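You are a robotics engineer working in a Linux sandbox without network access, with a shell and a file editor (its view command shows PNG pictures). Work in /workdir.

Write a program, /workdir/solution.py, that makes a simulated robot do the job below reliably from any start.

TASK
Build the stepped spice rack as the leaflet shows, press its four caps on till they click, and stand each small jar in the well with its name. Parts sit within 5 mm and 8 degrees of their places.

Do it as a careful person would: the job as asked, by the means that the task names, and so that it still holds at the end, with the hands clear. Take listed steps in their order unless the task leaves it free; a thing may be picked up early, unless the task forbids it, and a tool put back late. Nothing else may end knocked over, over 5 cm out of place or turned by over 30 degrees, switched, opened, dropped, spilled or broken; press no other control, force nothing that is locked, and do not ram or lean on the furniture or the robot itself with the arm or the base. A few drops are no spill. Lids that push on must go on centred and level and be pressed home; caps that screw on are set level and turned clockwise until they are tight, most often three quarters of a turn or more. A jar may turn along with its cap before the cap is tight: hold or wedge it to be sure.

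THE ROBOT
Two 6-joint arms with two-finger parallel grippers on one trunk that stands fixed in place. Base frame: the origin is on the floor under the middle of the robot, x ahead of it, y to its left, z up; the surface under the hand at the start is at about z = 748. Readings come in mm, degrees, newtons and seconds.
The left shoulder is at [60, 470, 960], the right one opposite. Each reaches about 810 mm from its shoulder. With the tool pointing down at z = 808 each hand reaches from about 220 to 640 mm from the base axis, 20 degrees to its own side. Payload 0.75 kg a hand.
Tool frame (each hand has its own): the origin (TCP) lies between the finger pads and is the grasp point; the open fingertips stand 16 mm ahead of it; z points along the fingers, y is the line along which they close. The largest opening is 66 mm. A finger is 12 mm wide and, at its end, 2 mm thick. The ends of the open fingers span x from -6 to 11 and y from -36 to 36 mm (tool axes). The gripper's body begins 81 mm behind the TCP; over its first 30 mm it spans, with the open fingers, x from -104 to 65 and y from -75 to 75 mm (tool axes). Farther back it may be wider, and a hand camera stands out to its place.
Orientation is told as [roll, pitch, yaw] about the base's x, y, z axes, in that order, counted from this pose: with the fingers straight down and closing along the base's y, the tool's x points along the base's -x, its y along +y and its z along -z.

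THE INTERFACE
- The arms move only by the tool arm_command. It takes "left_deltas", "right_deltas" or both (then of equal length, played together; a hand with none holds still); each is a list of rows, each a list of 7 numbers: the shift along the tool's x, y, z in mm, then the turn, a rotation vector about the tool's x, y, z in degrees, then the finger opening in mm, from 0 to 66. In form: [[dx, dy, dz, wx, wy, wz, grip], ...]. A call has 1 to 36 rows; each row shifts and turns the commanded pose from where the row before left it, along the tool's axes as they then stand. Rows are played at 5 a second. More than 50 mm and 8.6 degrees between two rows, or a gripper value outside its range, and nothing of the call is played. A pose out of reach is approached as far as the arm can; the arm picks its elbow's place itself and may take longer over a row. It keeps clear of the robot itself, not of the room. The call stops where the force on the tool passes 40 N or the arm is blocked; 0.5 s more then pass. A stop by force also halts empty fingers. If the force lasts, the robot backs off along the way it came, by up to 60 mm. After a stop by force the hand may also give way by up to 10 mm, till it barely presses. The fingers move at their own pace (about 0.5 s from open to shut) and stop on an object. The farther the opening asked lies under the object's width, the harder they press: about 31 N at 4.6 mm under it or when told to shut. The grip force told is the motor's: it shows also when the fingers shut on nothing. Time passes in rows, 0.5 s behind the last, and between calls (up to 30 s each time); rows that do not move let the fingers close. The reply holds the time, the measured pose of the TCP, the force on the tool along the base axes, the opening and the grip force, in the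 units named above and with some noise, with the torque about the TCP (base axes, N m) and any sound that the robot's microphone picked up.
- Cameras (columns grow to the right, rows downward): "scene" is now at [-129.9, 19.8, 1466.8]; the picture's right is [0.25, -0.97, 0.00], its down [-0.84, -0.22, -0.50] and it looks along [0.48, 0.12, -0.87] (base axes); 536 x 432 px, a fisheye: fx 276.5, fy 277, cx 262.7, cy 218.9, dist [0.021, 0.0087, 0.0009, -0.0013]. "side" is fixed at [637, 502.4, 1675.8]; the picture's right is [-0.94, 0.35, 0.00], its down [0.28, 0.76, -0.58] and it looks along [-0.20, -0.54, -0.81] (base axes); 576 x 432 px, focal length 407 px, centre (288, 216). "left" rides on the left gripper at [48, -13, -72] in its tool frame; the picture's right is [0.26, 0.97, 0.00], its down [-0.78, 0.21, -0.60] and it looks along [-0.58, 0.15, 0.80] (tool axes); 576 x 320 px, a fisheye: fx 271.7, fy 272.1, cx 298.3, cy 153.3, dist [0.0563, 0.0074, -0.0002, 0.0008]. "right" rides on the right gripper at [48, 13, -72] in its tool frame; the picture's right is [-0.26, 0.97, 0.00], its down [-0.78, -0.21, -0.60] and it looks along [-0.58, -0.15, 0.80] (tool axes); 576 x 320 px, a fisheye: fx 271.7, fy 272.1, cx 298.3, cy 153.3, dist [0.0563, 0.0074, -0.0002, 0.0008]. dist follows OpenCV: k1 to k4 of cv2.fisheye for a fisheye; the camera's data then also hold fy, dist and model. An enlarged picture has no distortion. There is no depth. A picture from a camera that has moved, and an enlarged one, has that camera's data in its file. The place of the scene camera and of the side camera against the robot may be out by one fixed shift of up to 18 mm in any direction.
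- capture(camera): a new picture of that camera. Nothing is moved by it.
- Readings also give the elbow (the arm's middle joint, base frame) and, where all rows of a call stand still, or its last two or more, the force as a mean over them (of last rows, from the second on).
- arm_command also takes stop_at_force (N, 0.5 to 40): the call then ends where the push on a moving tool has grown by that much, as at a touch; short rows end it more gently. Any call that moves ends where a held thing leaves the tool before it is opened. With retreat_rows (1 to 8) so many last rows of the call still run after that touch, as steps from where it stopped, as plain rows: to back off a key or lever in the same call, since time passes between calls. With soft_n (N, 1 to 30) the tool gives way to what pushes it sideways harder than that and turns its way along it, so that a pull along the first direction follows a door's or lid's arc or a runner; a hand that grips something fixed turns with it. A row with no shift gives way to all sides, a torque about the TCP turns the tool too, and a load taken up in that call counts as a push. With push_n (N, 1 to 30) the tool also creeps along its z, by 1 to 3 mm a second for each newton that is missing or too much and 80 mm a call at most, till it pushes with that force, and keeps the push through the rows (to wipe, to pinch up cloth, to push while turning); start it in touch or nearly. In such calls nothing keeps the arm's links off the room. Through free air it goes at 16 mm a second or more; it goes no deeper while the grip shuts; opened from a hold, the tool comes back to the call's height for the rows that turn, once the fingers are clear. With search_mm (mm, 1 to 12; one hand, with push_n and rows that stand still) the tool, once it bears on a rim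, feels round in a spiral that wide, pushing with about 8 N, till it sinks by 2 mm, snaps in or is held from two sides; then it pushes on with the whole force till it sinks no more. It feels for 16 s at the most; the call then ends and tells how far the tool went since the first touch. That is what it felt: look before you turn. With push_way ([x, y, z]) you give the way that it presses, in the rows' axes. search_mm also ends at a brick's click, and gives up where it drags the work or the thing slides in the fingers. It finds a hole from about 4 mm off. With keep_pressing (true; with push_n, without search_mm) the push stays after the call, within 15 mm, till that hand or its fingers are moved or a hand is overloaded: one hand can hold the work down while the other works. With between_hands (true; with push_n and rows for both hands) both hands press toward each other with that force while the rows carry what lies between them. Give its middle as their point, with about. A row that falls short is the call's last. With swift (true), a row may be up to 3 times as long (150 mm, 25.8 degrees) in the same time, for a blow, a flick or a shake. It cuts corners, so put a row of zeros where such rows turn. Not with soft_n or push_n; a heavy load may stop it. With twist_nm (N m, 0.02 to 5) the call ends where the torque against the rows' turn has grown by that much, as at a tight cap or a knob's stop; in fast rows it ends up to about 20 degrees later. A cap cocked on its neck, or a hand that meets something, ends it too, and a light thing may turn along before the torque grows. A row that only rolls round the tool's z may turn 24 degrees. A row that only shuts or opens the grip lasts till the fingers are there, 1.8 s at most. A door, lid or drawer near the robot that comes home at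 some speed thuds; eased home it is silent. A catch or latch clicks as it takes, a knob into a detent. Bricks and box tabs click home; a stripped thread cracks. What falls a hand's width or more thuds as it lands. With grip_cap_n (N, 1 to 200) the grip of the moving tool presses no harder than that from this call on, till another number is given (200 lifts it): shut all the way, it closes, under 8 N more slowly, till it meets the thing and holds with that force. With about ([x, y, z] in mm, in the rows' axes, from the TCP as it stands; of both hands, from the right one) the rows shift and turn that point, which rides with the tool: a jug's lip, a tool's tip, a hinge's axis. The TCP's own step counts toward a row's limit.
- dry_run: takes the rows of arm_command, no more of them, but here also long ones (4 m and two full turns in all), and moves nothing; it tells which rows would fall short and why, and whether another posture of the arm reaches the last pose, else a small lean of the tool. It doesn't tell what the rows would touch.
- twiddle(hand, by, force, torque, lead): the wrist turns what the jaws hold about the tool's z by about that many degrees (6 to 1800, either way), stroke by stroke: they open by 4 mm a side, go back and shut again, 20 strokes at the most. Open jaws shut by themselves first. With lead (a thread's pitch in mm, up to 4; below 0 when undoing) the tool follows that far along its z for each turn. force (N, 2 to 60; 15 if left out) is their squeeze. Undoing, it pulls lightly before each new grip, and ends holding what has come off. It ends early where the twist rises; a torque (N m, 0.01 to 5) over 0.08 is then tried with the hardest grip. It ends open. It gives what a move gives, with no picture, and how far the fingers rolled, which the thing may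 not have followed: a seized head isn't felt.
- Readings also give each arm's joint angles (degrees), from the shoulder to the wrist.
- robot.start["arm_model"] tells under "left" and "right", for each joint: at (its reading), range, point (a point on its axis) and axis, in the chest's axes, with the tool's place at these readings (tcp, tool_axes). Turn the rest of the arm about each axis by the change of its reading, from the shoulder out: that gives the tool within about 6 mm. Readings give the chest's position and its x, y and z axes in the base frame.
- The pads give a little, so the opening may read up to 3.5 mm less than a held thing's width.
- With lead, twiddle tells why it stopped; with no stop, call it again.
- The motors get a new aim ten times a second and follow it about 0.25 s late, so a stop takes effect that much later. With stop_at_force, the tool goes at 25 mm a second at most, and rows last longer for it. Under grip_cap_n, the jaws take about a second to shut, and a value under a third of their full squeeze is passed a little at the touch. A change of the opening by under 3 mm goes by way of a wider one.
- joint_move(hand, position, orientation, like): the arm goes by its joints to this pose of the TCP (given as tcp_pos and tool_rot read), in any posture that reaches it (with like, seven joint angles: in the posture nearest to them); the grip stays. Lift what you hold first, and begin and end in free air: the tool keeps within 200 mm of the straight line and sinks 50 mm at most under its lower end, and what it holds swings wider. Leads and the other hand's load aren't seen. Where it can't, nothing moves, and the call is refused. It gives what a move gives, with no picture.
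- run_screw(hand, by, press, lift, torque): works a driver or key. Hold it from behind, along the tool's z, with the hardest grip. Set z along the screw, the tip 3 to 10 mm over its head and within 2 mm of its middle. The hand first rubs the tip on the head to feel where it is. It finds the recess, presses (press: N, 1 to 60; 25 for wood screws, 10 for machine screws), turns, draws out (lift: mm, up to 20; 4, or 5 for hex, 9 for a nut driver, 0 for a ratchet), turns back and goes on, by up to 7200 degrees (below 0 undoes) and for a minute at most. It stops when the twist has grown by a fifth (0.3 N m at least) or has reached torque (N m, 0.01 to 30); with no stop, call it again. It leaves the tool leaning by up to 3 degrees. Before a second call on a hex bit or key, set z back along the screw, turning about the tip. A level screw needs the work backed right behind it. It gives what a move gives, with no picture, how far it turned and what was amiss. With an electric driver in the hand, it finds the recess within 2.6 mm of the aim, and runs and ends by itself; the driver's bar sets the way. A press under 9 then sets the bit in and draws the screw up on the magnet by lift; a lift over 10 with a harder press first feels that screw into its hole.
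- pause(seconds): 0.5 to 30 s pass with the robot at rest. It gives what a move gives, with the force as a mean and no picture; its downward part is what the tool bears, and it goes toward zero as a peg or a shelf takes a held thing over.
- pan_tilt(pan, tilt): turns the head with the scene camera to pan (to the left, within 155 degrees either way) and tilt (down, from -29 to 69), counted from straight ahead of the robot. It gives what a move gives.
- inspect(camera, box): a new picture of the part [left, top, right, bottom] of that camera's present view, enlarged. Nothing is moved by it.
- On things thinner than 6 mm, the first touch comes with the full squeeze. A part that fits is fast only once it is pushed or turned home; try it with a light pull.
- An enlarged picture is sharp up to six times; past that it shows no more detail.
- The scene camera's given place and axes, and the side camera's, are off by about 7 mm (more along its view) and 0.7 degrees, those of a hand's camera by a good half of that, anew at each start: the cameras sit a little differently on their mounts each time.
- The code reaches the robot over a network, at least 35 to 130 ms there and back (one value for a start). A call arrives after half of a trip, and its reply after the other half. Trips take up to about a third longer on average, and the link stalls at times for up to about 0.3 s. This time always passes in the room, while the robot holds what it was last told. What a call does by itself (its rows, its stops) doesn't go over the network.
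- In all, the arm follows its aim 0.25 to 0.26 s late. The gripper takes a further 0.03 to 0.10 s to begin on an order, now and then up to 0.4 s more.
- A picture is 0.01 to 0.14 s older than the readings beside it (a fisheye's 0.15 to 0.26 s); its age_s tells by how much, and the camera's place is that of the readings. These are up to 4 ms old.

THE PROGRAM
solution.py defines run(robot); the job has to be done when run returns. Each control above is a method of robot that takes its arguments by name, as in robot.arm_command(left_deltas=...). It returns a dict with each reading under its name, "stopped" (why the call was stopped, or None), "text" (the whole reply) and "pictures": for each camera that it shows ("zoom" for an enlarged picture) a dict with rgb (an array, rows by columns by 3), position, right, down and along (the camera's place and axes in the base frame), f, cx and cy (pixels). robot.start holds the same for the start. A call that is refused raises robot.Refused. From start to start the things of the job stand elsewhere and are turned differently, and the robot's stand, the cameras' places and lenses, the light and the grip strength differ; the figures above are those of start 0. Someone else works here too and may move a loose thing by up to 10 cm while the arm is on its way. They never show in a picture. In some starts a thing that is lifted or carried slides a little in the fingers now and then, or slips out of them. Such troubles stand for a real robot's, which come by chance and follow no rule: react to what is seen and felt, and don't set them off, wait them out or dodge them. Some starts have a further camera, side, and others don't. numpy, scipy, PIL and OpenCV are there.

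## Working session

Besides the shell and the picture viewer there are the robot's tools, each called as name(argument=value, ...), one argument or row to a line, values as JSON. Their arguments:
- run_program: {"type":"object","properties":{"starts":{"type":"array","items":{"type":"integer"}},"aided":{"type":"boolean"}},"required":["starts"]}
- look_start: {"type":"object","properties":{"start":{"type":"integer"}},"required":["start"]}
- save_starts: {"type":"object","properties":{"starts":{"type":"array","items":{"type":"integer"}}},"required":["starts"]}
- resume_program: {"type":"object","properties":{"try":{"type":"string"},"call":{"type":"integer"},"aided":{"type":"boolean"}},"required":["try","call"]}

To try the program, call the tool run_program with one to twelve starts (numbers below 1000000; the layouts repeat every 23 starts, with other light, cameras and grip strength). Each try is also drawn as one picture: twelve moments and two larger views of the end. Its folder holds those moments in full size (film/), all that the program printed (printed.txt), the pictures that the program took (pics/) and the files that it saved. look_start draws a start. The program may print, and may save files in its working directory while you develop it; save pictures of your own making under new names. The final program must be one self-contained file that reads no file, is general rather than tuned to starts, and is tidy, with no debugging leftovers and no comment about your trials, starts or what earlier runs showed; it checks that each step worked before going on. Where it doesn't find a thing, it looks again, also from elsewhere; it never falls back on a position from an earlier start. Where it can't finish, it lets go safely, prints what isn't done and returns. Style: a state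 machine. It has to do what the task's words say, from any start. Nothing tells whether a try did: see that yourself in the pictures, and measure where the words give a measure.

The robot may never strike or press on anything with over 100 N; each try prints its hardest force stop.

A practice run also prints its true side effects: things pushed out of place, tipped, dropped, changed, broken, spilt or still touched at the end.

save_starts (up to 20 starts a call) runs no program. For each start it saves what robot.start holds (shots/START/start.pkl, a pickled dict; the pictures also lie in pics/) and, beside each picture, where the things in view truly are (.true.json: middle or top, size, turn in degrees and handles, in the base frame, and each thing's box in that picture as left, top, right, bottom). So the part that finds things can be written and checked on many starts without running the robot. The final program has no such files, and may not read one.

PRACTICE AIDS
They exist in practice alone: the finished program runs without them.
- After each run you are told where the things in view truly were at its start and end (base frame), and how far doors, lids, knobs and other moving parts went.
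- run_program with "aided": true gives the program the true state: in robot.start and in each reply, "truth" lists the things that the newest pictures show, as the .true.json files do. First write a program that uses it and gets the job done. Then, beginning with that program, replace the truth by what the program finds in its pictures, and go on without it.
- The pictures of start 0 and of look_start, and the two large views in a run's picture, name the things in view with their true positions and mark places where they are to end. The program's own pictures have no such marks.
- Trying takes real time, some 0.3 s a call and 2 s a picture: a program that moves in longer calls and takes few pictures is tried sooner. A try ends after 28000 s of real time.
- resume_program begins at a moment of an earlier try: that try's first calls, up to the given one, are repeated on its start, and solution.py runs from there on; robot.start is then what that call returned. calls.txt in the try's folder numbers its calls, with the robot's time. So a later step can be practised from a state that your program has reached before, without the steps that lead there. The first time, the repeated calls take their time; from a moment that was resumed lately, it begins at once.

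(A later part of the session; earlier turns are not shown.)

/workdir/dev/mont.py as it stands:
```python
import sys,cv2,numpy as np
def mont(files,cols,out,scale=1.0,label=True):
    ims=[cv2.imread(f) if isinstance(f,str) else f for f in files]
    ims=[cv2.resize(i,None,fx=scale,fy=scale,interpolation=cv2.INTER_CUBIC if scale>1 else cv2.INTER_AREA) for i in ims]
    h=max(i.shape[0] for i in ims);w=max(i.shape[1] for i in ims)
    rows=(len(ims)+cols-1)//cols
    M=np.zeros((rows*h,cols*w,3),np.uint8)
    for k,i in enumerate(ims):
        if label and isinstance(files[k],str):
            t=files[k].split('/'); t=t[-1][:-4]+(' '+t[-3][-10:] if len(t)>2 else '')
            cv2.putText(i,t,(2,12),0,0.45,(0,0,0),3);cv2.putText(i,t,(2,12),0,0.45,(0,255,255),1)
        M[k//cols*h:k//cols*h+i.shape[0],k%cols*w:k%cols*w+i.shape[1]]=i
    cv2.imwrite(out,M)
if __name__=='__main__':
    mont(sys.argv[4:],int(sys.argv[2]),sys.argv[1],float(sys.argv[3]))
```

```bash
cd /workdir/runs/025_start51; grep -A22 'STEP rail' log.txt | head -24 | cut -c1-250; grep -A10 'insert call 338' log.txt | cut -c1-250; n=$(grep -A8 'insert call 316' log.txt | grep look | head -1| awk '{printf "%03d",$2}'); m=$(grep -A8 'insert call 338' log.txt | grep look | head -1| awk '{printf "%03d",$2}'); python3 ../../dev/mont.py ../../v/m.jpg 1 1.2 fit$n.jpg fit$m.jpg
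```

```text
STEP rail cost 8.4 [('left', 614.0, 52.0)] grasp [ -0. 107.  23.] tilt 40
[fetch call 307 t 624 cpu 403 real 2068]
   look 73 sup 0.87 506 | rail 0.85 88 w0.84 (0.7 0.4 -1.2 0 -0.2 0) | cam (0.8 -0.8 -1.0 -0.3 0 -0.2)
   look 74 sup 0.64 92 | rail 0.62 37 w0.55 (0.1 1.0 -0.2 0 0 0.1) | cam (-1.0 0.7 0.2 0 0.1 0.1)
  before closing [ 1.26 -0.08 -1.   -0.25 -0.1  -0.32]
  width 9.6
[carry call 315 t 642 cpu 405 real 2100]
[insert call 316 t 650 cpu 408 real 2117]
      rival 1.47 0.41 48 w0.23 z920.4 ev 278
      rival 1.31 0.36 43 w0.22 z912.8 ev 275
      rival 1.39 0.39 44 w0.30 z912.0 ev 280
      rival 1.38 0.40 46 w0.28 z906.6 ev 279
      rival 1.35 0.38 44 w0.27 z902.2 ev 276
   look 75 sup 0.84 692 | rail 0.41 48 w0.23 (1.2 3.2 1.3 0 -1.8 0.9) | plinth 0.93 583 w0.89 (0 0 0 0 0 -0.1) | side 0.93 27 w0.88 (-0.2 0.1 0 0 0 0) | side 0.83 25 w0.83 (-0.1 -0.2 0 0.3 0 0) | cam (0.2 -1.1 -0.2 0.3 0.2 0)
[recover call 318 t 650 cpu 422 real 2150]
  rack [(1.0, [0.2, -0.2, 0.0]), (0.49, [-8.2, -1.1, -0.1]), (0.5, [-8.1, -1.0, -0.0])]
[carry call 321 t 666 cpu 424 real 2177]
      rival 1.66 0.59 64 w0.25 z783.6 ev 245
      rival 1.56 0.55 58 w0.31 z781.8 ev 239
      rival 1.24 0.38 43 w0.13 z778.6 ev 212
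      rival 1.26 0.40 45 w0.13 z776.4 ev 215
      rival 1.30 0.47 49 w0.04 z767.7 ev 225
   look 76 sup 0.85 597 | rail 0.59 64 w0.25 (0.9 1.8 -2.1 0.9 -2.6 0.1) | cam (0.1 0.5 0.6 -0.1 0 -0.1)
--
[insert call 338 t 694 cpu 431 real 2242]
      rival 1.74 0.71 86 w0.09 z916.5 ev 335
      rival 1.41 0.53 64 w0.04 z909.8 ev 313
      rival 1.52 0.59 70 w0.12 z909.4 ev 320
      rival 1.59 0.56 62 w0.34 z899.1 ev 310
      rival 1.55 0.57 65 w0.24 z896.9 ev 311
   look 80 sup 0.88 784 | rail 0.71 86 w0.09 (0.2 2.2 2.3 0.6 0.7 0.4) | plinth 0.91 624 w0.89 (-0.1 0 0 0 0 0) | side 0.90 28 w0.88 (0 0.2 0 0 0 0) | side 0.86 32 w0.82 (-0.2 -0.4 0 0.1 0 0) | cam (-0.9 -0.6 0.5 0.1 0.1 0.3)
[recover call 340 t 694 cpu 446 real 2280]
  rack [(1.0, [0.1, -0.0, 0.0]), (0.48, [-8.2, -1.0, -0.0]), (0.47, [-8.4, -1.0, 0.1])]
[carry call 343 t 712 cpu 449 real 2312]
      rival 1.72 0.71 83 w0.12 z784.9 ev 231
```

View /workdir/v/m.jpg

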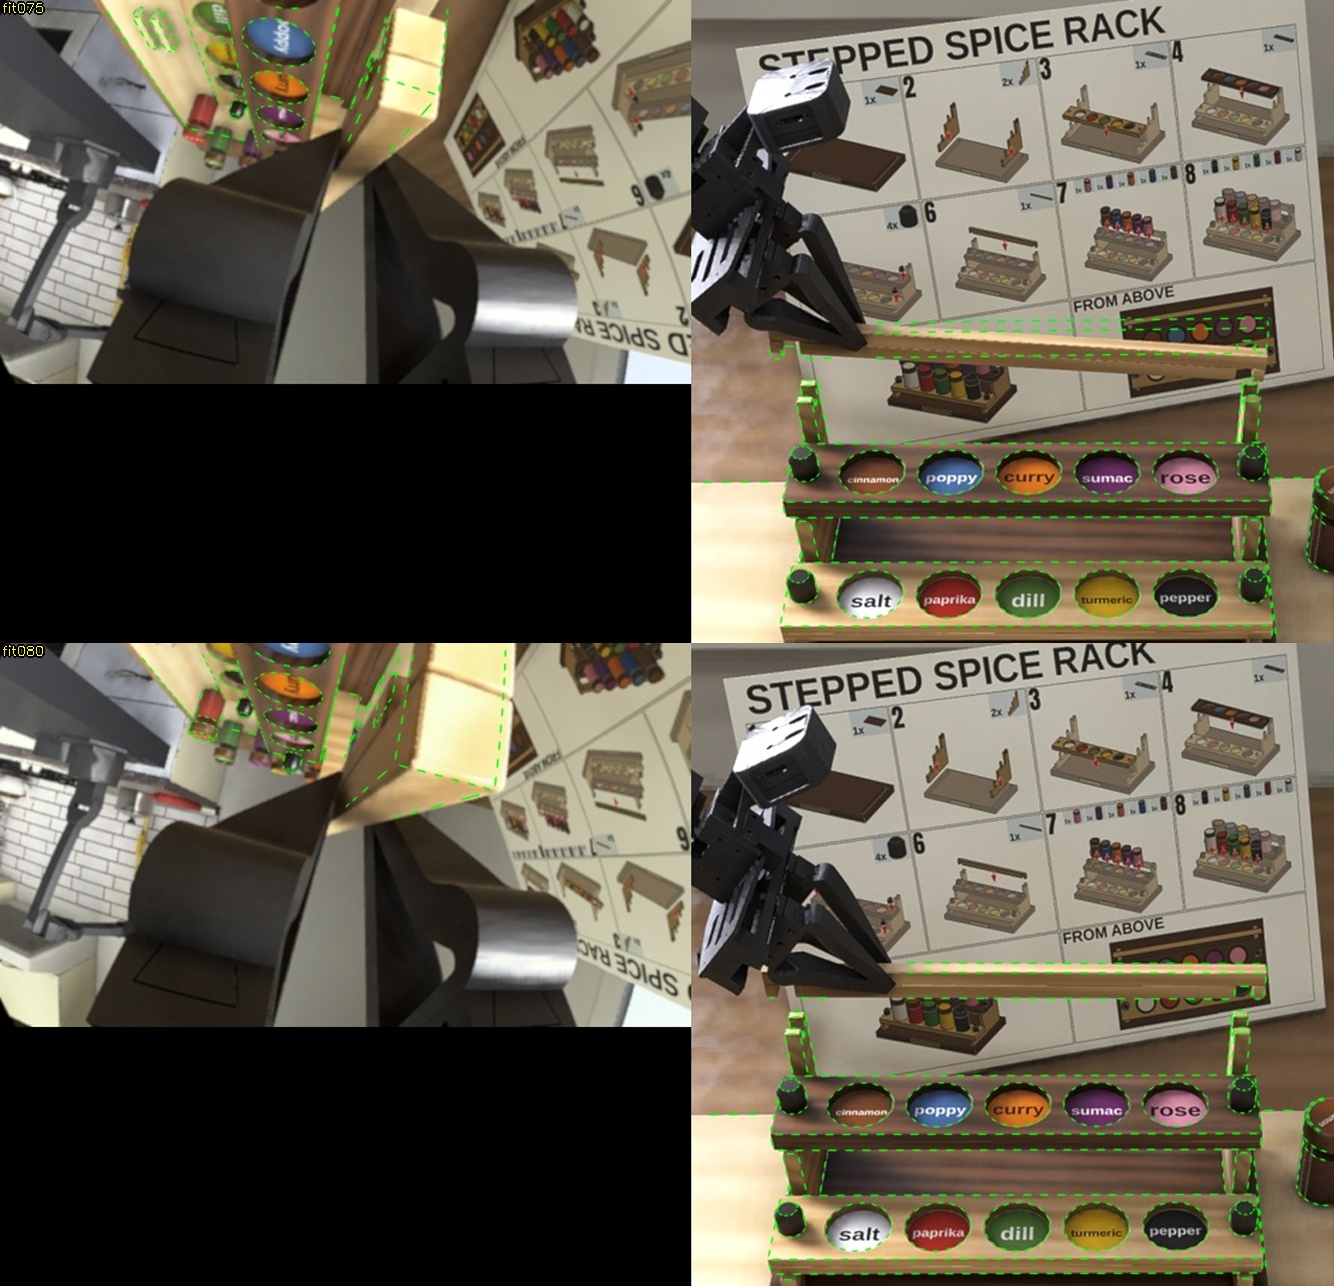

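```bash
cd /workdir/runs/025_start48; sed -n '/STEP right side/,/insert call 223/p' log.txt | grep -E 'look|hover|felt|IN|STAYS' | cut -c1-250; python3 ../../dev/mont.py ../../v/m.jpg 1 1.15 fit035.jpg fit040.jpg fit043.jpg fit044.jpg
```

```text
   look 37 sup 0.76 361 | side 0.83 133 w0.67 (0.2 -0.3 0.3 0 0 -0.6) | cam (-0.2 0.7 0.7 -0.2 0.2 -0.1)
   look 38 sup 0.94 130 | side 0.96 54 w0.83 (-0.3 -1.1 0.1 0 0 0.4) | cam (-0.1 -0.2 -0.5 -0.1 0 0)
   look 39 sup 0.83 265 | side 0.84 73 w0.72 (-0.4 0.9 -0.5 -0.1 1.3 -0.5) | plinth 0.84 90 w0.68 (0.1 0 0 0 0 0.1) | cam (0.9 0.6 0.1 0 0.3 -0.1)
  hover miss 1 [[-0.4, 0.6, -1.8], [-0.4, 0.5, -1.4]]
  felt [[0.9, -0.0, 7.7], [0.9, 0.2, 6.8]]
   look 40 sup 0.89 223 | side 0.92 57 w0.73 (0.2 -0.1 -0.1 -0.3 0 -0.4) | plinth 0.90 92 w0.75 (0.7 -1.2 0 0 0 -0.1) | cam (0.4 -1.0 -0.1 0.1 0.2 -0.1)
  IN? True [[0.7, -0.5, 6.9], [0.7, 0.7, 6.6]]
   look 41 sup 0.84 313 | side 0.79 75 w0.59 (2.4 0.5 0.9 0.5 0.8 -0.3) | plinth 0.93 112 w0.80 (-0.2 0.5 0 0 0 -0.1) | cam (0.8 0.5 0.8 0.1 0.1 -0.1)
  STAYS [[1.9, 0.3, -0.2], [1.9, 0.9, 1.9]]
   look 42 sup 0.84 611 | light shelf 0.92 219 w0.78 (0.9 0.1 -1.0 0.1 -0.2 0) | cam (0.2 -0.3 -1.6 0 -0.3 0.1)
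   look 43 sup 0.90 191 | light shelf 0.89 143 w0.78 (-0.2 -0.2 0 0 0 0.2) | cam (-0.4 -0.4 0 0 -0.1 0.1)
   look 44 sup 0.86 714 | light shelf 0.97 305 w0.80 (0.4 0.3 0.3 0.1 -0.1 0.2) | plinth 0.78 159 w0.71 (-0.9 0.8 0 0 0 0.2) | side 1.00 14 w1.00 (-0.3 0.6 0 -0.5 0 0.1) | side 0.57 46 w0.45 (-0.2 0.5 0 0.7 0 0.1) | cam (-1.3 0.5 1.2 0.2 -0.1 0)
  hover miss 1 [[0.3, -1.1, 0.2], [-0.4, -1.1, 1.1]]
  hover miss 1 [[0.1, -0.5, -0.6], [-0.1, -0.5, -0.2]]
  felt [[0.1, 0.4, 13.9], [0.0, 1.7, 13.9]]
   look 45 sup 0.83 687 | light shelf 0.98 307 w0.92 (-0.1 0.2 0.3 -0.2 0.1 0) | plinth 0.76 153 w0.75 (-0.1 0 0 0 0 -0.1) | side 1.00 7 w1.00 (0 0.2 0 0 0 0) | side 0.63 48 w0.43 (0.7 0.3 0 0.8 0 0.1) | cam (0.7 -0.4 -1.3 -0.1 -0.1 0)
  IN? True [[-0.5, 0.1, 12.9], [-1.0, 0.8, 14.2]]
   look 46 sup 0.83 749 | light shelf 0.98 295 w0.95 (0.1 -0.5 2.3 -0.1 -4.5 -0.3) | plinth 0.79 211 w0.71 (0 -0.1 0 0 0 0) | side 0.90 18 w0.83 (0.6 0.3 0 0 0 0) | side 0.61 67 w0.45 (1.2 0.2 0 0.8 0 0.1) | cam (0.2 0.3 -0.1 0 0.1 0)
  STAYS [[0.7, -0.9, 2.0], [-0.5, 0.0, 2.6]]
   look 47 sup 0.89 336 | dark shelf 0.92 270 w0.70 (0 0.9 -0.1 -0.1 -0.1 0) | cam (-0.6 0.5 1.0 0 0.2 -0.1)
   look 48 sup 0.91 153 | dark shelf 0.90 149 w0.87 (-1.2 -0.2 0.5 0 0 0.1) | cam (0.8 -0.1 -1.8 -0.1 -0.4 0)
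   look 49 sup 0.85 785 | dark shelf 0.97 302 w0.68 (0.2 -0.5 -0.5 -0.1 -0.5 -0.3) | plinth 0.79 324 w0.80 (0.7 -0.3 0 0 0 0) | side 0.91 39 w0.85 (0.5 0.3 0 -0.2 0 0) | side 0.81 44 w0.78 (0.6 0.3 0 0.8 0 0.1) | cam (1.1 -0.9 -0.1 0.1 0.4 0)
  hover miss 1 [[-0.2, -0.8, -0.1], [-3.2, -0.8, 0.7]]
  hover miss 1 [[0.0, -0.8, -0.1], [-2.9, -0.8, 0.7]]
  hover miss 1 [[0.1, -0.8, -0.1], [-2.8, -0.8, 0.7]]
  felt [[0.2, -2.5, 18.4], [-1.7, -0.6, 18.7]]
   look 50 sup 0.78 742 | dark shelf 0.91 284 w0.83 (-0.1 0 -0.2 2.1 0.1 -0.1) | plinth 0.67 296 w0.59 (-0.3 -0.3 0 0 0 0.3) | side 0.73 45 w0.62 (-0.3 0.3 0 0.6 0 -0.2) | side 0.59 44 w0.52 (1.9 0.5 0 1.9 0 -0.3) | cam (-0.2 0.4 -0.2 0 0 -0.1)
  IN? True [[1.2, -1.0, 20.8], [-5.3, 1.4, 10.7]]
   look 51 sup 0.80 753 | dark shelf 0.93 287 w0.85 (0 -0.1 -0.1 0 0 0) | plinth 0.71 312 w0.66 (0.2 0.4 0 0 0 -0.1) | side 0.87 47 w0.77 (-0.2 0.1 0 -0.4 0 -0.1) | side 0.65 41 w0.59 (1.8 0.2 0 1.9 0 -0.1) | cam (0.5 0 0.1 0 0 0)
  hover miss 1 [[-0.4, -1.8, -2.0], [-4.8, -1.8, -1.8]]
  hover miss 1 [[-0.4, -1.4, -0.2], [-4.3, -1.4, -0.5]]
  hover miss 1 [[-0.6, -0.8, -0.8], [-4.5, -0.8, -1.6]]
  felt [[-0.2, -3.5, 19.2], [-1.7, 0.5, 20.8]]
   look 52 sup 0.78 716 | dark shelf 0.92 282 w0.85 (0 0.3 -0.1 2.8 0.2 0) | plinth 0.67 289 w0.60 (1.7 0.7 0 0 0 0.8) | side 0.74 42 w0.57 (0 0.3 0 0.7 0 -0.3) | side 0.59 44 w0.57 (1.3 0.4 0 3.0 0 -0.5) | cam (-0.1 0 -0.2 0 0 0)
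  IN? True [[-0.5, -2.5, 22.6], [-5.9, 2.0, 10.0]]
```

```bash
cd /workdir; ls; wc -l dev/parts/*.py
```

```text
data
dev
pics
runs
shots
solution.py
start0
v
   109 dev/parts/p10_geometry.py
    94 dev/parts/p20_kinematics.py
   159 dev/parts/p30_shapes.py
   151 dev/parts/p35_kit.py
   277 dev/parts/p40_fitting.py
    43 dev/parts/p45_gripper.py
   275 dev/parts/p50_arm.py
    97 dev/parts/p55_plan.py
   252 dev/parts/p57_finder.py
   262 dev/parts/p70_planning.py
   340 dev/parts/p75_world.py
   150 dev/parts/p80_seats.py
   441 dev/parts/p90_machine.py
  2650 total
```

```bash
cd /workdir/dev/parts; cat p90_machine.py
```

```text
# ----------------------------------------------------------------------------------------------
# The state machine
# ----------------------------------------------------------------------------------------------

class Builder:
    """Each state does one piece of the work, checks it, and returns the state that follows."""

    LOOKOUTS = ((30, 60), (-60, 130), (-90, 20), (-70, 290), (80, 300), (-60, 450), (100, 450),
                (170, 300))
    PULLS = (0.0, 20.0, 30.0, 41.0)
    PRESSING = (8.0, 14.0, 20.0, 26.0)

    def __init__(self, robot):
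        self.world = World(robot)
        self.seats = leaflet_seats()
        self.site = self.seat = self.part = self.transfer = self.socket = None
        self.tries = collections.Counter()
        self.pressed = {}

    def run(self, state):
        while state:
            self.checkpoint(state)  # DEV
            try:
                state = state()
            except Bumped:
                log("  BUMPED", __import__("sys").exc_info()[1])
                state = self.recover

    def checkpoint(self, state):  # DEV
        pass  # DEV

    def again(self, what, limit):
        """Counts a try at something for the present seat; false once there have been too many."""
        self.tries[self.seat, what] += 1
        return self.tries[self.seat, what] <= limit

    @property
    def arm(self):
        return self.transfer.arm

    def lookouts(self, arm):
        spots = [(x, y * arm.side, 0) for x, y in self.LOOKOUTS]
        return place(self.world.one("board").frame, spots)

    # Finding things

    def survey(self):
        """Finds the parts with the head camera, and calibrates both arms against them."""
        world = self.world
        if not self.again("survey", 3):
            return self.finish
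        tiles = world.survey()
        if tiles is None or world.missing("plinth"):
            return self.survey
        views = [view for arm in world.arms for view in world.calibrate(arm, self.lookouts(arm))]
        world.review(tiles, views)
        if any(world.missing(kind) for kind in STOCK):
            world.sift(views, tiles + views)
        if not (world.find_front(tiles) or world.find_front(views)):
            return self.survey
        log("missing", {k: world.missing(k) for k in STOCK if world.missing(k)})
        self.site = self.best_site()
        return self.choose

    def search(self):
        """Finds the rack and the missing parts with the head camera, then from over the bench."""
        world = self.world
        if not self.again("search", 8):
            return self.finish
        world.park()
        tiles = world.screened(world.head.tiles())
        world.follow_rack(tiles)
        world.discover(tiles)
        for arm in world.arms:
            for spot in self.lookouts(arm):
                if not self.seat or self.candidates():
                    return self.choose
                views = world.calibrate(arm, [spot])
                world.sift(views, views + tiles)
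        return self.choose

    def candidates(self):
        """The loose parts for the present seat; one that is already at the seat goes first."""
        parts = [part for part in self.world.loose() if part.name == self.seat.name]
        return [part for part in parts if length(part.position - self.goal[:3, 3]) < 30.0] or parts

    @property
    def goal(self):
        return self.world.one("plinth").frame @ self.seat.frame

    # Setting the plinth within reach

    def best_site(self):
        """Where, at most a few centimetres nearer, the plinth's seats are easiest to reach."""
        world, costs = self.world, {}
        plinth, board = world.one("plinth"), world.one("board")
        for pull in self.PULLS:
            frame = shifted(plinth.frame, (-pull, 0.0, 0.0))
            if pull and Terrain([board]).gap(frame[None], body_points(plinth.shape), 4.0)[0] < -5.0:
                break
            built = world.obstacles(plinth, *world.loose()) + [Part("plinth", frame)]
            costs[pull] = 3.0 * (pull > 0.0) + pull / 20.0
            for seat in self.seats:
                part = Part(seat.kind, frame @ seat.frame)
                transfer = Planner(world.arms, part, built).easiest([part.frame])
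                costs[pull] += transfer.cost if transfer else 40.0
                built.append(part)
        log("site", np.round(plinth.position), {k: round(float(v)) for k, v in costs.items()})
        return plinth.position - (min(costs, key=costs.get), 0.0, 0.0)

    def draw_near(self):
        """Slides the bare plinth to its site, with fingertips pressed on its top."""
        world, plinth = self.world, self.world.one("plinth")
        way = self.site - plinth.position
        ground = Terrain([Part("plinth", shifted(plinth.frame, way))], floor=0.0)
        for part in world.loose():
            if ground.level(place(part.frame, body_points(part.shape)), 6.0).any():
                return self.move_aside(part, [Body(Shape().box((-150, -190, 0), (150, 190, 20)),
                                                   plinth.frame)])
        top = plinth.position + PLINTH_HEIGHT * UP
        self.transfer = world.touch([top + ahead * unit(way) for ahead in (55, 0, -55)], plinth)
        if not self.transfer or not self.again("draw", 5):
            self.site = None
            return self.choose
        arm, tool = self.arm, self.transfer.start @ self.transfer.grasp.tool
        world.transit(arm, arm.lifted(tool, 30.0), 0.0)
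        fit = world.look(arm, [plinth.doubt((2.0, 2.0, 0.0), (0.0, 0.0, 0.5))], plinth)
        if not fit or fit.doubted:
            return self.search
        way = self.site - plinth.position
        arm.column(tool, 30.0, 0.0)
        arm.lean(tool, -12.0 * UP)
        touched = arm.tool
        log("DRAW", arm.hand, way, "tilt %.0f" % (180 - lean_of(tool)), (touched - tool)[:3, 3], arm.force)
        arm.slide([shifted(touched, share * way) for share in np.linspace(0.0, 1.0, 12)],
                  6.0 * unit(way) - 12.0 * UP)
        log("  drawn", (arm.tool - touched)[:3, 3], arm.force)
        plinth.frame = shifted(plinth.frame, (arm.tool - touched)[:3, 3] * (1, 1, 0))
        arm.relax()
        arm.column(arm.tool, 0.0, 40.0)
        world.follow_rack(world.screened([world.head.zoom(plinth, 60.0)]))
        log("  left to go", self.site - plinth.position, yaw_of(plinth.frame))
        return self.choose

    # Bringing a part

    def choose(self):
        """Takes the next step of the leaflet and plans how a part gets there."""
        world = self.world
        self.seat = next((seat for seat in self.seats if seat.part is None), None)
        if self.site is not None and length(self.site - world.one("plinth").position) > 4.0:
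            return self.draw_near
        self.site = None
        if self.unclicked():
            return self.press
        if self.seat is None:
            return self.inspect
        if not self.candidates():
            return self.search
        routes = [(route, part) for part in self.candidates()
                  if (route := Planner(world.arms, part, world.obstacles(part)).route(self.goal))]
        if not routes:
            return self.make_way
        route, self.part = min(routes, key=lambda entry: entry[0][0].cost)
        self.transfer = route[0]
        log("STEP", self.seat.words, "cost %.1f" % route[0].cost, [(t.arm.hand, *np.round(t.end[:2, 3]).tolist()) for t in route], "grasp", np.round(self.transfer.grasp.tool[:3, 3]), "tilt %.0f" % (180 - lean_of(route[-1].end @ route[-1].grasp.tool)))
        return self.fetch

    def make_way(self):
        """Finds the neighbour that leaves the hand no room at a part or at its seat."""
        world, wanted = self.world, self.candidates()[0]
        ends = [wanted, Body(wanted.shape, self.goal)]
        nearest = sorted((part for part in world.loose() if part is not wanted), key=lambda part: min(
            end.shape.distance(place(inverse(end.frame), [part.middle]))[0] for end in ends))[:5]
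        for count, part in enumerate(nearest, 1):
            others = world.obstacles(wanted, *nearest[:count])
            if Planner(world.arms, wanted, others).route(self.goal):
                low, high = wanted.shape.bounds()
                room = Shape().box(low - 90.0, high + 90.0)
                return self.move_aside(part, [Body(room, end.frame) for end in ends])
        world.parts.remove(wanted)
        return self.search

    def move_aside(self, part, reserved):
        route = Planner(self.world.arms, part, self.world.obstacles(part)).route(None, reserved)
        if not route:
            self.world.parts.remove(part)
            return self.search
        self.part, self.transfer = part, route[0]
        log("ASIDE", part.name, np.round(part.position), [(t.arm.hand, *np.round(t.end[:2, 3]).tolist()) for t in route])
        return self.fetch

    def fetch(self):
        """Goes to the part, makes sure that it is still there, and takes it."""
        world, arm, part, grasp = self.world, self.arm, self.part, self.transfer.grasp
        if not self.again("fetch", 16):
            return self.finish
        part.frame = self.transfer.start
        tool = part.frame @ grasp.tool
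        opening = Terrain(world.obstacles(part)).opening(tool, grasp.width)
        rises = np.arange(25.0, 120.0, 5.0)
        tools = np.array([shifted(tool, rise * UP) for rise in rises])
        rise = rises[np.argmax(Terrain([part]).finger_gap(tools, opening, 14.0) > 10.0)]
        world.transit(arm, arm.lifted(tool, rise), opening)
        fit = world.look(arm, [part.resting_doubt()], None if part.round else part)
        if not fit or fit.doubted:
            return self.lose
        if world.refresh(fit.views[:1], world.neighbours(part, tool[:3, 3])):
            return self.search
        if length(part.position - self.transfer.start[:3, 3]) > 6.0:
            return self.choose
        tool = part.frame @ grasp.tool
        arm.column(tool, rise, 0.0)
        fit = world.look(arm, [part.doubt((1.0, 1.0, 0.3), (0.0, 0.0, 0.7))])
        if not fit or fit.doubted:
            arm.column(tool, 0.0, rise)
            return self.lose
        tool = part.frame @ grasp.tool
        log("  before closing", twist_between(np.eye(4), inverse(tool) @ arm.tool))
        if length(twist_between(tool, arm.tool)[:3]) > 2.0:
            arm.slide([tool] * 2)
        offset = twist_between(np.eye(4), inverse(tool) @ arm.tool)
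        arm.grip(0.0)
        log("  width", arm.width)
        if not -5.0 < arm.width - grasp.width < 2.5:
            arm.grip(opening)
            arm.column(tool, 0.0, rise)
            return self.lose
        arm.held = part
        arm.grasp = grasp.tool @ nudged(np.eye(4), offset * (1, 0, 1, 0, 1, 0))
        arm.column(arm.tool, 0.0, 30.0)
        return self.carry

    def lose(self):
        """The part is not where it was thought to be."""
        self.world.parts.remove(self.part)
        return self.search

    def holding(self):
        return self.arm.width > self.transfer.grasp.width - 6.0

    def weigh_up(self, doubts=(), rivals=(), head=False):
        """Measures how the part sits in the fingers; false if that cannot be seen."""
        arm, part = self.arm, self.part
        part.frame = arm.load
        axes = rotation((0, 0, yaw_of(arm.tool @ flat_pose(0, 0, 0, 90)) - 90.0))
        shift = (0.7, 1.5, 1.5) if part.round else (1.7, 1.2, 1.7)
        doubt = part.doubt(shift, (1.0, 2.5, 1.0), pose(place(arm.tool, FINGERTIP), axes))
        slid = [shifted(part.frame, -depth * UP) for depth in (5.0, 10.0, 15.0, 21.0)]
        fit = self.world.look(arm, [doubt, *doubts], part if head or not part.round else None,
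                              (part, [*rivals, *slid]))
        return bool(fit) and not any(group in fit.doubted for group in ([part], self.world.rack()))

    def carry(self):
        """Takes the part to over its seat, or puts it down where it can be taken anew."""
        world, arm, part, end = self.world, self.arm, self.part, self.transfer.end
        if self.transfer.final:
            self.socket = Socket(self.seat, world.rack(), inverse(self.goal) @ end)
            world.transit(arm, arm.lifted(self.socket.approach(12.0) @ arm.grasp, 13.0))
            return self.insert
        world.transit(arm, arm.lifted(end @ arm.grasp, 25.0))
        if not self.weigh_up() and not self.holding():
            return self.recover
        arm.column(end @ arm.grasp, 25.0, -1.0)
        self.let_go(shifted(end, (arm.load - end)[:3, 3] * (1, 1, 0)))
        fit = world.look(arm, [part.resting_doubt()])
        return self.choose if fit and not fit.doubted else self.lose

    def let_go(self, frame):
        arm, part = self.arm, self.part
        tool, part.frame = arm.tool, frame
        arm.relax()
        arm.grip(Terrain(self.world.obstacles(part)).opening(tool, self.transfer.grasp.width))
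        arm.held = None
        arm.column(tool, 0.0, 35.0)

    # Mounting it

    def insert(self):
        """Lines the part up over its seat by sight, works it in, and sees whether it went in."""
        arm, part, socket, joint = self.arm, self.part, self.socket, self.socket.joint
        attempt = self.tries[self.seat, self.transfer] + 1
        head = attempt > 1 and part.kind != "cap"
        if not self.again(self.transfer, 8) or not self.weigh_up(socket.doubts(), head=head):
            return self.recover
        ways = [socket.way_in(first, attempt) for first in range(socket.count)]
        first = int(np.argmin([arm.effort(way[0] @ arm.grasp, place(socket.plinth.frame, foot))
                               for way, foot in zip(ways, self.seat.feet)]))
        hover, *way = ways[first]
        if part.kind == "shelf" and socket.miss(arm.load)[:, 2].max() > joint.entry + 15.0:
            arm.go(socket.approach(11.0) @ arm.grasp)
        for _ in range(3):
            arm.go(hover @ arm.grasp)
            error = socket.miss(arm.load) - socket.miss(hover)
            log("  hover miss", first, error.round(1).tolist())
            if np.abs(error[first, :2]).max() < 0.9:
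                break
        arm.slide([frame @ arm.grasp for frame in way])
        felt = arm.load
        log("  felt", socket.miss(felt).round(1).tolist())
        seen = self.weigh_up(socket.doubts(), socket.rivals(joint.tried), head)
        log("  IN?", seen, socket.miss(arm.load).round(1).tolist())
        signs = [arm.load] * seen + [felt] * part.round
        if not (self.holding() and signs
                and all(socket.holds(frame, joint.stuck - 2.8) for frame in signs)):
            arm.slide([frame @ arm.grasp for frame in socket.way_out(arm.load)])
            return self.insert
        if joint.tried:
            heights = np.linspace(joint.tried, -1.5, round(joint.tried / 3) + 2)[1:]
            arm.slide([socket.over(height) @ arm.grasp for height in heights])
            log("  sunk", socket.miss(arm.load).round(1).tolist())
        self.let_go(socket.over(0.0))
        return self.check

    def check(self):
        """Sees whether the part stays in its seat; a doubtful sight is checked from elsewhere."""
        world, arm, part, socket = self.world, self.arm, self.part, self.socket
        sightings = []
        for view in range(4):
            part.frame = socket.over(0.0)
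            if view and not world.visit(arm, part.middle, 190.0, view):
                break
            play = part.doubt(*((2.5, 3.0) if view > 1 else (1.0, 0.7)))
            fit = world.look(arm, [play, *socket.doubts()], part if view or not part.round else None,
                             (part, socket.rivals(0.0)[1:]))
            if fit and [part] not in fit.doubted:
                log("  STAYS", socket.miss(part.frame).round(1).tolist())
                if socket.holds(part.frame, socket.joint.home):
                    self.seat.part, part.seated = part, self.seat.frame @ socket.spin
                    return self.choose
                sightings.append(part.frame)
                if len(sightings) == 2:
                    break
        if not sightings:
            return self.lose
        part.frame = sightings[-1]
        return self.choose

    def unclicked(self):
        """Seats of caps not yet pressed, or pressed before one was heard to come off."""
        sounds = self.world.robot.sounds
        seats = [seat for seat in self.seats if seat.kind == "cap" and seat.part]
        owing = sounds["snap"] - sounds["pop"] < len(seats)
        return [seat for seat in seats if seat.part not in self.pressed
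                or (owing and self.pressed[seat.part] < sounds["pop"])]

    def press(self):
        """Presses a cap with shut fingertips, harder and harder, until it clicks."""
        world, sounds, seat = self.world, self.world.robot.sounds, self.unclicked()[-1]
        cap, socket = seat.part, Socket(seat, world.rack(), np.eye(4))
        self.transfer = world.touch([place(socket.over(0.0), CAP_HEIGHT * UP)], cap)
        if not self.transfer or not self.again(("press", seat), 6):
            return self.finish
        log("PRESS", seat.words, self.arm.hand, "%.1f" % self.transfer.cost, dict(sounds))
        arm, tool = self.arm, self.transfer.start @ self.transfer.grasp.tool
        touch = inverse(socket.over(0.0)) @ tool
        world.transit(arm, arm.lifted(tool, 25.0), 0.0)
        fit = world.look(arm, socket.doubts())
        if not fit or world.rack() in fit.doubted:
            return self.recover
        tool, snaps = socket.over(0.0) @ touch, sounds["snap"]
        arm.go(shifted(tool, 10.0 * UP))
        arm.column(tool, 10.0, 0.0)
        for force in self.PRESSING:
            arm.lean(tool, -force * UP)
            height = (arm.tool - tool)[2, 3]
            log("  press", force, (arm.tool - tool)[:3, 3], arm.force)
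            if sounds["snap"] > snaps or height < -6.0:
                break
        arm.relax()
        arm.column(tool, 0.0, 30.0)
        if sounds["snap"] > snaps or -6.0 < height < 4.5:
            self.pressed[cap] = sounds["pop"]
            return self.choose
        self.seat, self.part, self.socket = seat, cap, socket
        seat.part = cap.seated = None
        self.pressed.pop(cap, None)
        cap.frame = socket.over(height)
        return self.check if height < 0.0 else self.choose

    # Troubles, and the end

    def recover(self):
        """Backs off after something unforeseen; a part still held is put down to be taken anew."""
        world = self.world
        if not self.again("recover", 8):
            return self.finish
        for arm in world.arms:
            if not arm.parked:
                arm.relax()
                if arm.held and not self.holding():
                    world.parts.remove(arm.held)
                    arm.held = None
                if not arm.held and arm.width > arm.opening + 3.0:
                    arm.grip(min(arm.width + 8.0, FULL_OPENING))
                arm.column(arm.tool, 0.0, 30.0)
        if not world.rack():
            return self.survey
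        if not any(arm.held for arm in world.arms):
            return self.search
        arm, part = self.arm, self.part
        if world.follow_rack(world.screened([world.head.zoom(world.one("plinth"), 100.0)])):
            return self.carry
        planner = Planner([arm], part, world.obstacles(part),
                          [Grasp(arm.grasp, self.transfer.grasp.width, 0.0)])
        transfer = planner.put_down()
        if not transfer:
            return self.finish
        self.transfer = transfer
        return self.carry

    def inspect(self):
        """With the hands out of the way, sees that every jar still stands in its well."""
        world = self.world
        world.park()
        views = world.screened([world.head.zoom(world.one("plinth"), 30.0)])
        world.follow_rack(views)
        gone = world.refresh(views, [seat.part for seat in self.seats if seat.kind == "jar"])
        for seat in self.seats:
            if seat.part in gone:
                seat.part = None
        return self.choose if gone else self.finish

    def finish(self):
        """Lets go of anything still held, takes the hands away, and tells what is not done."""
        world = self.world
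        with contextlib.suppress(Bumped):
            if any(arm.held for arm in world.arms):
                arm, terrain = self.arm, Terrain(world.obstacles(self.part))
                drop = world.clearance(arm, terrain, arm.q[None], 0.0, arm.width)
                arm.column(shifted(arm.tool, -max(drop, 0.0) * UP), max(drop, 0.0), 0.0)
                self.let_go(arm.load)
            world.park()
        undone = [seat.words for seat in self.seats if seat.part is None]
        undone += ["click of the " + seat.words for seat in self.unclicked()]
        print("Not done: " + ", ".join(undone) if undone else "The rack is built and filled.")


def run(robot):
    builder = Builder(robot)
    builder.run(builder.survey)
```

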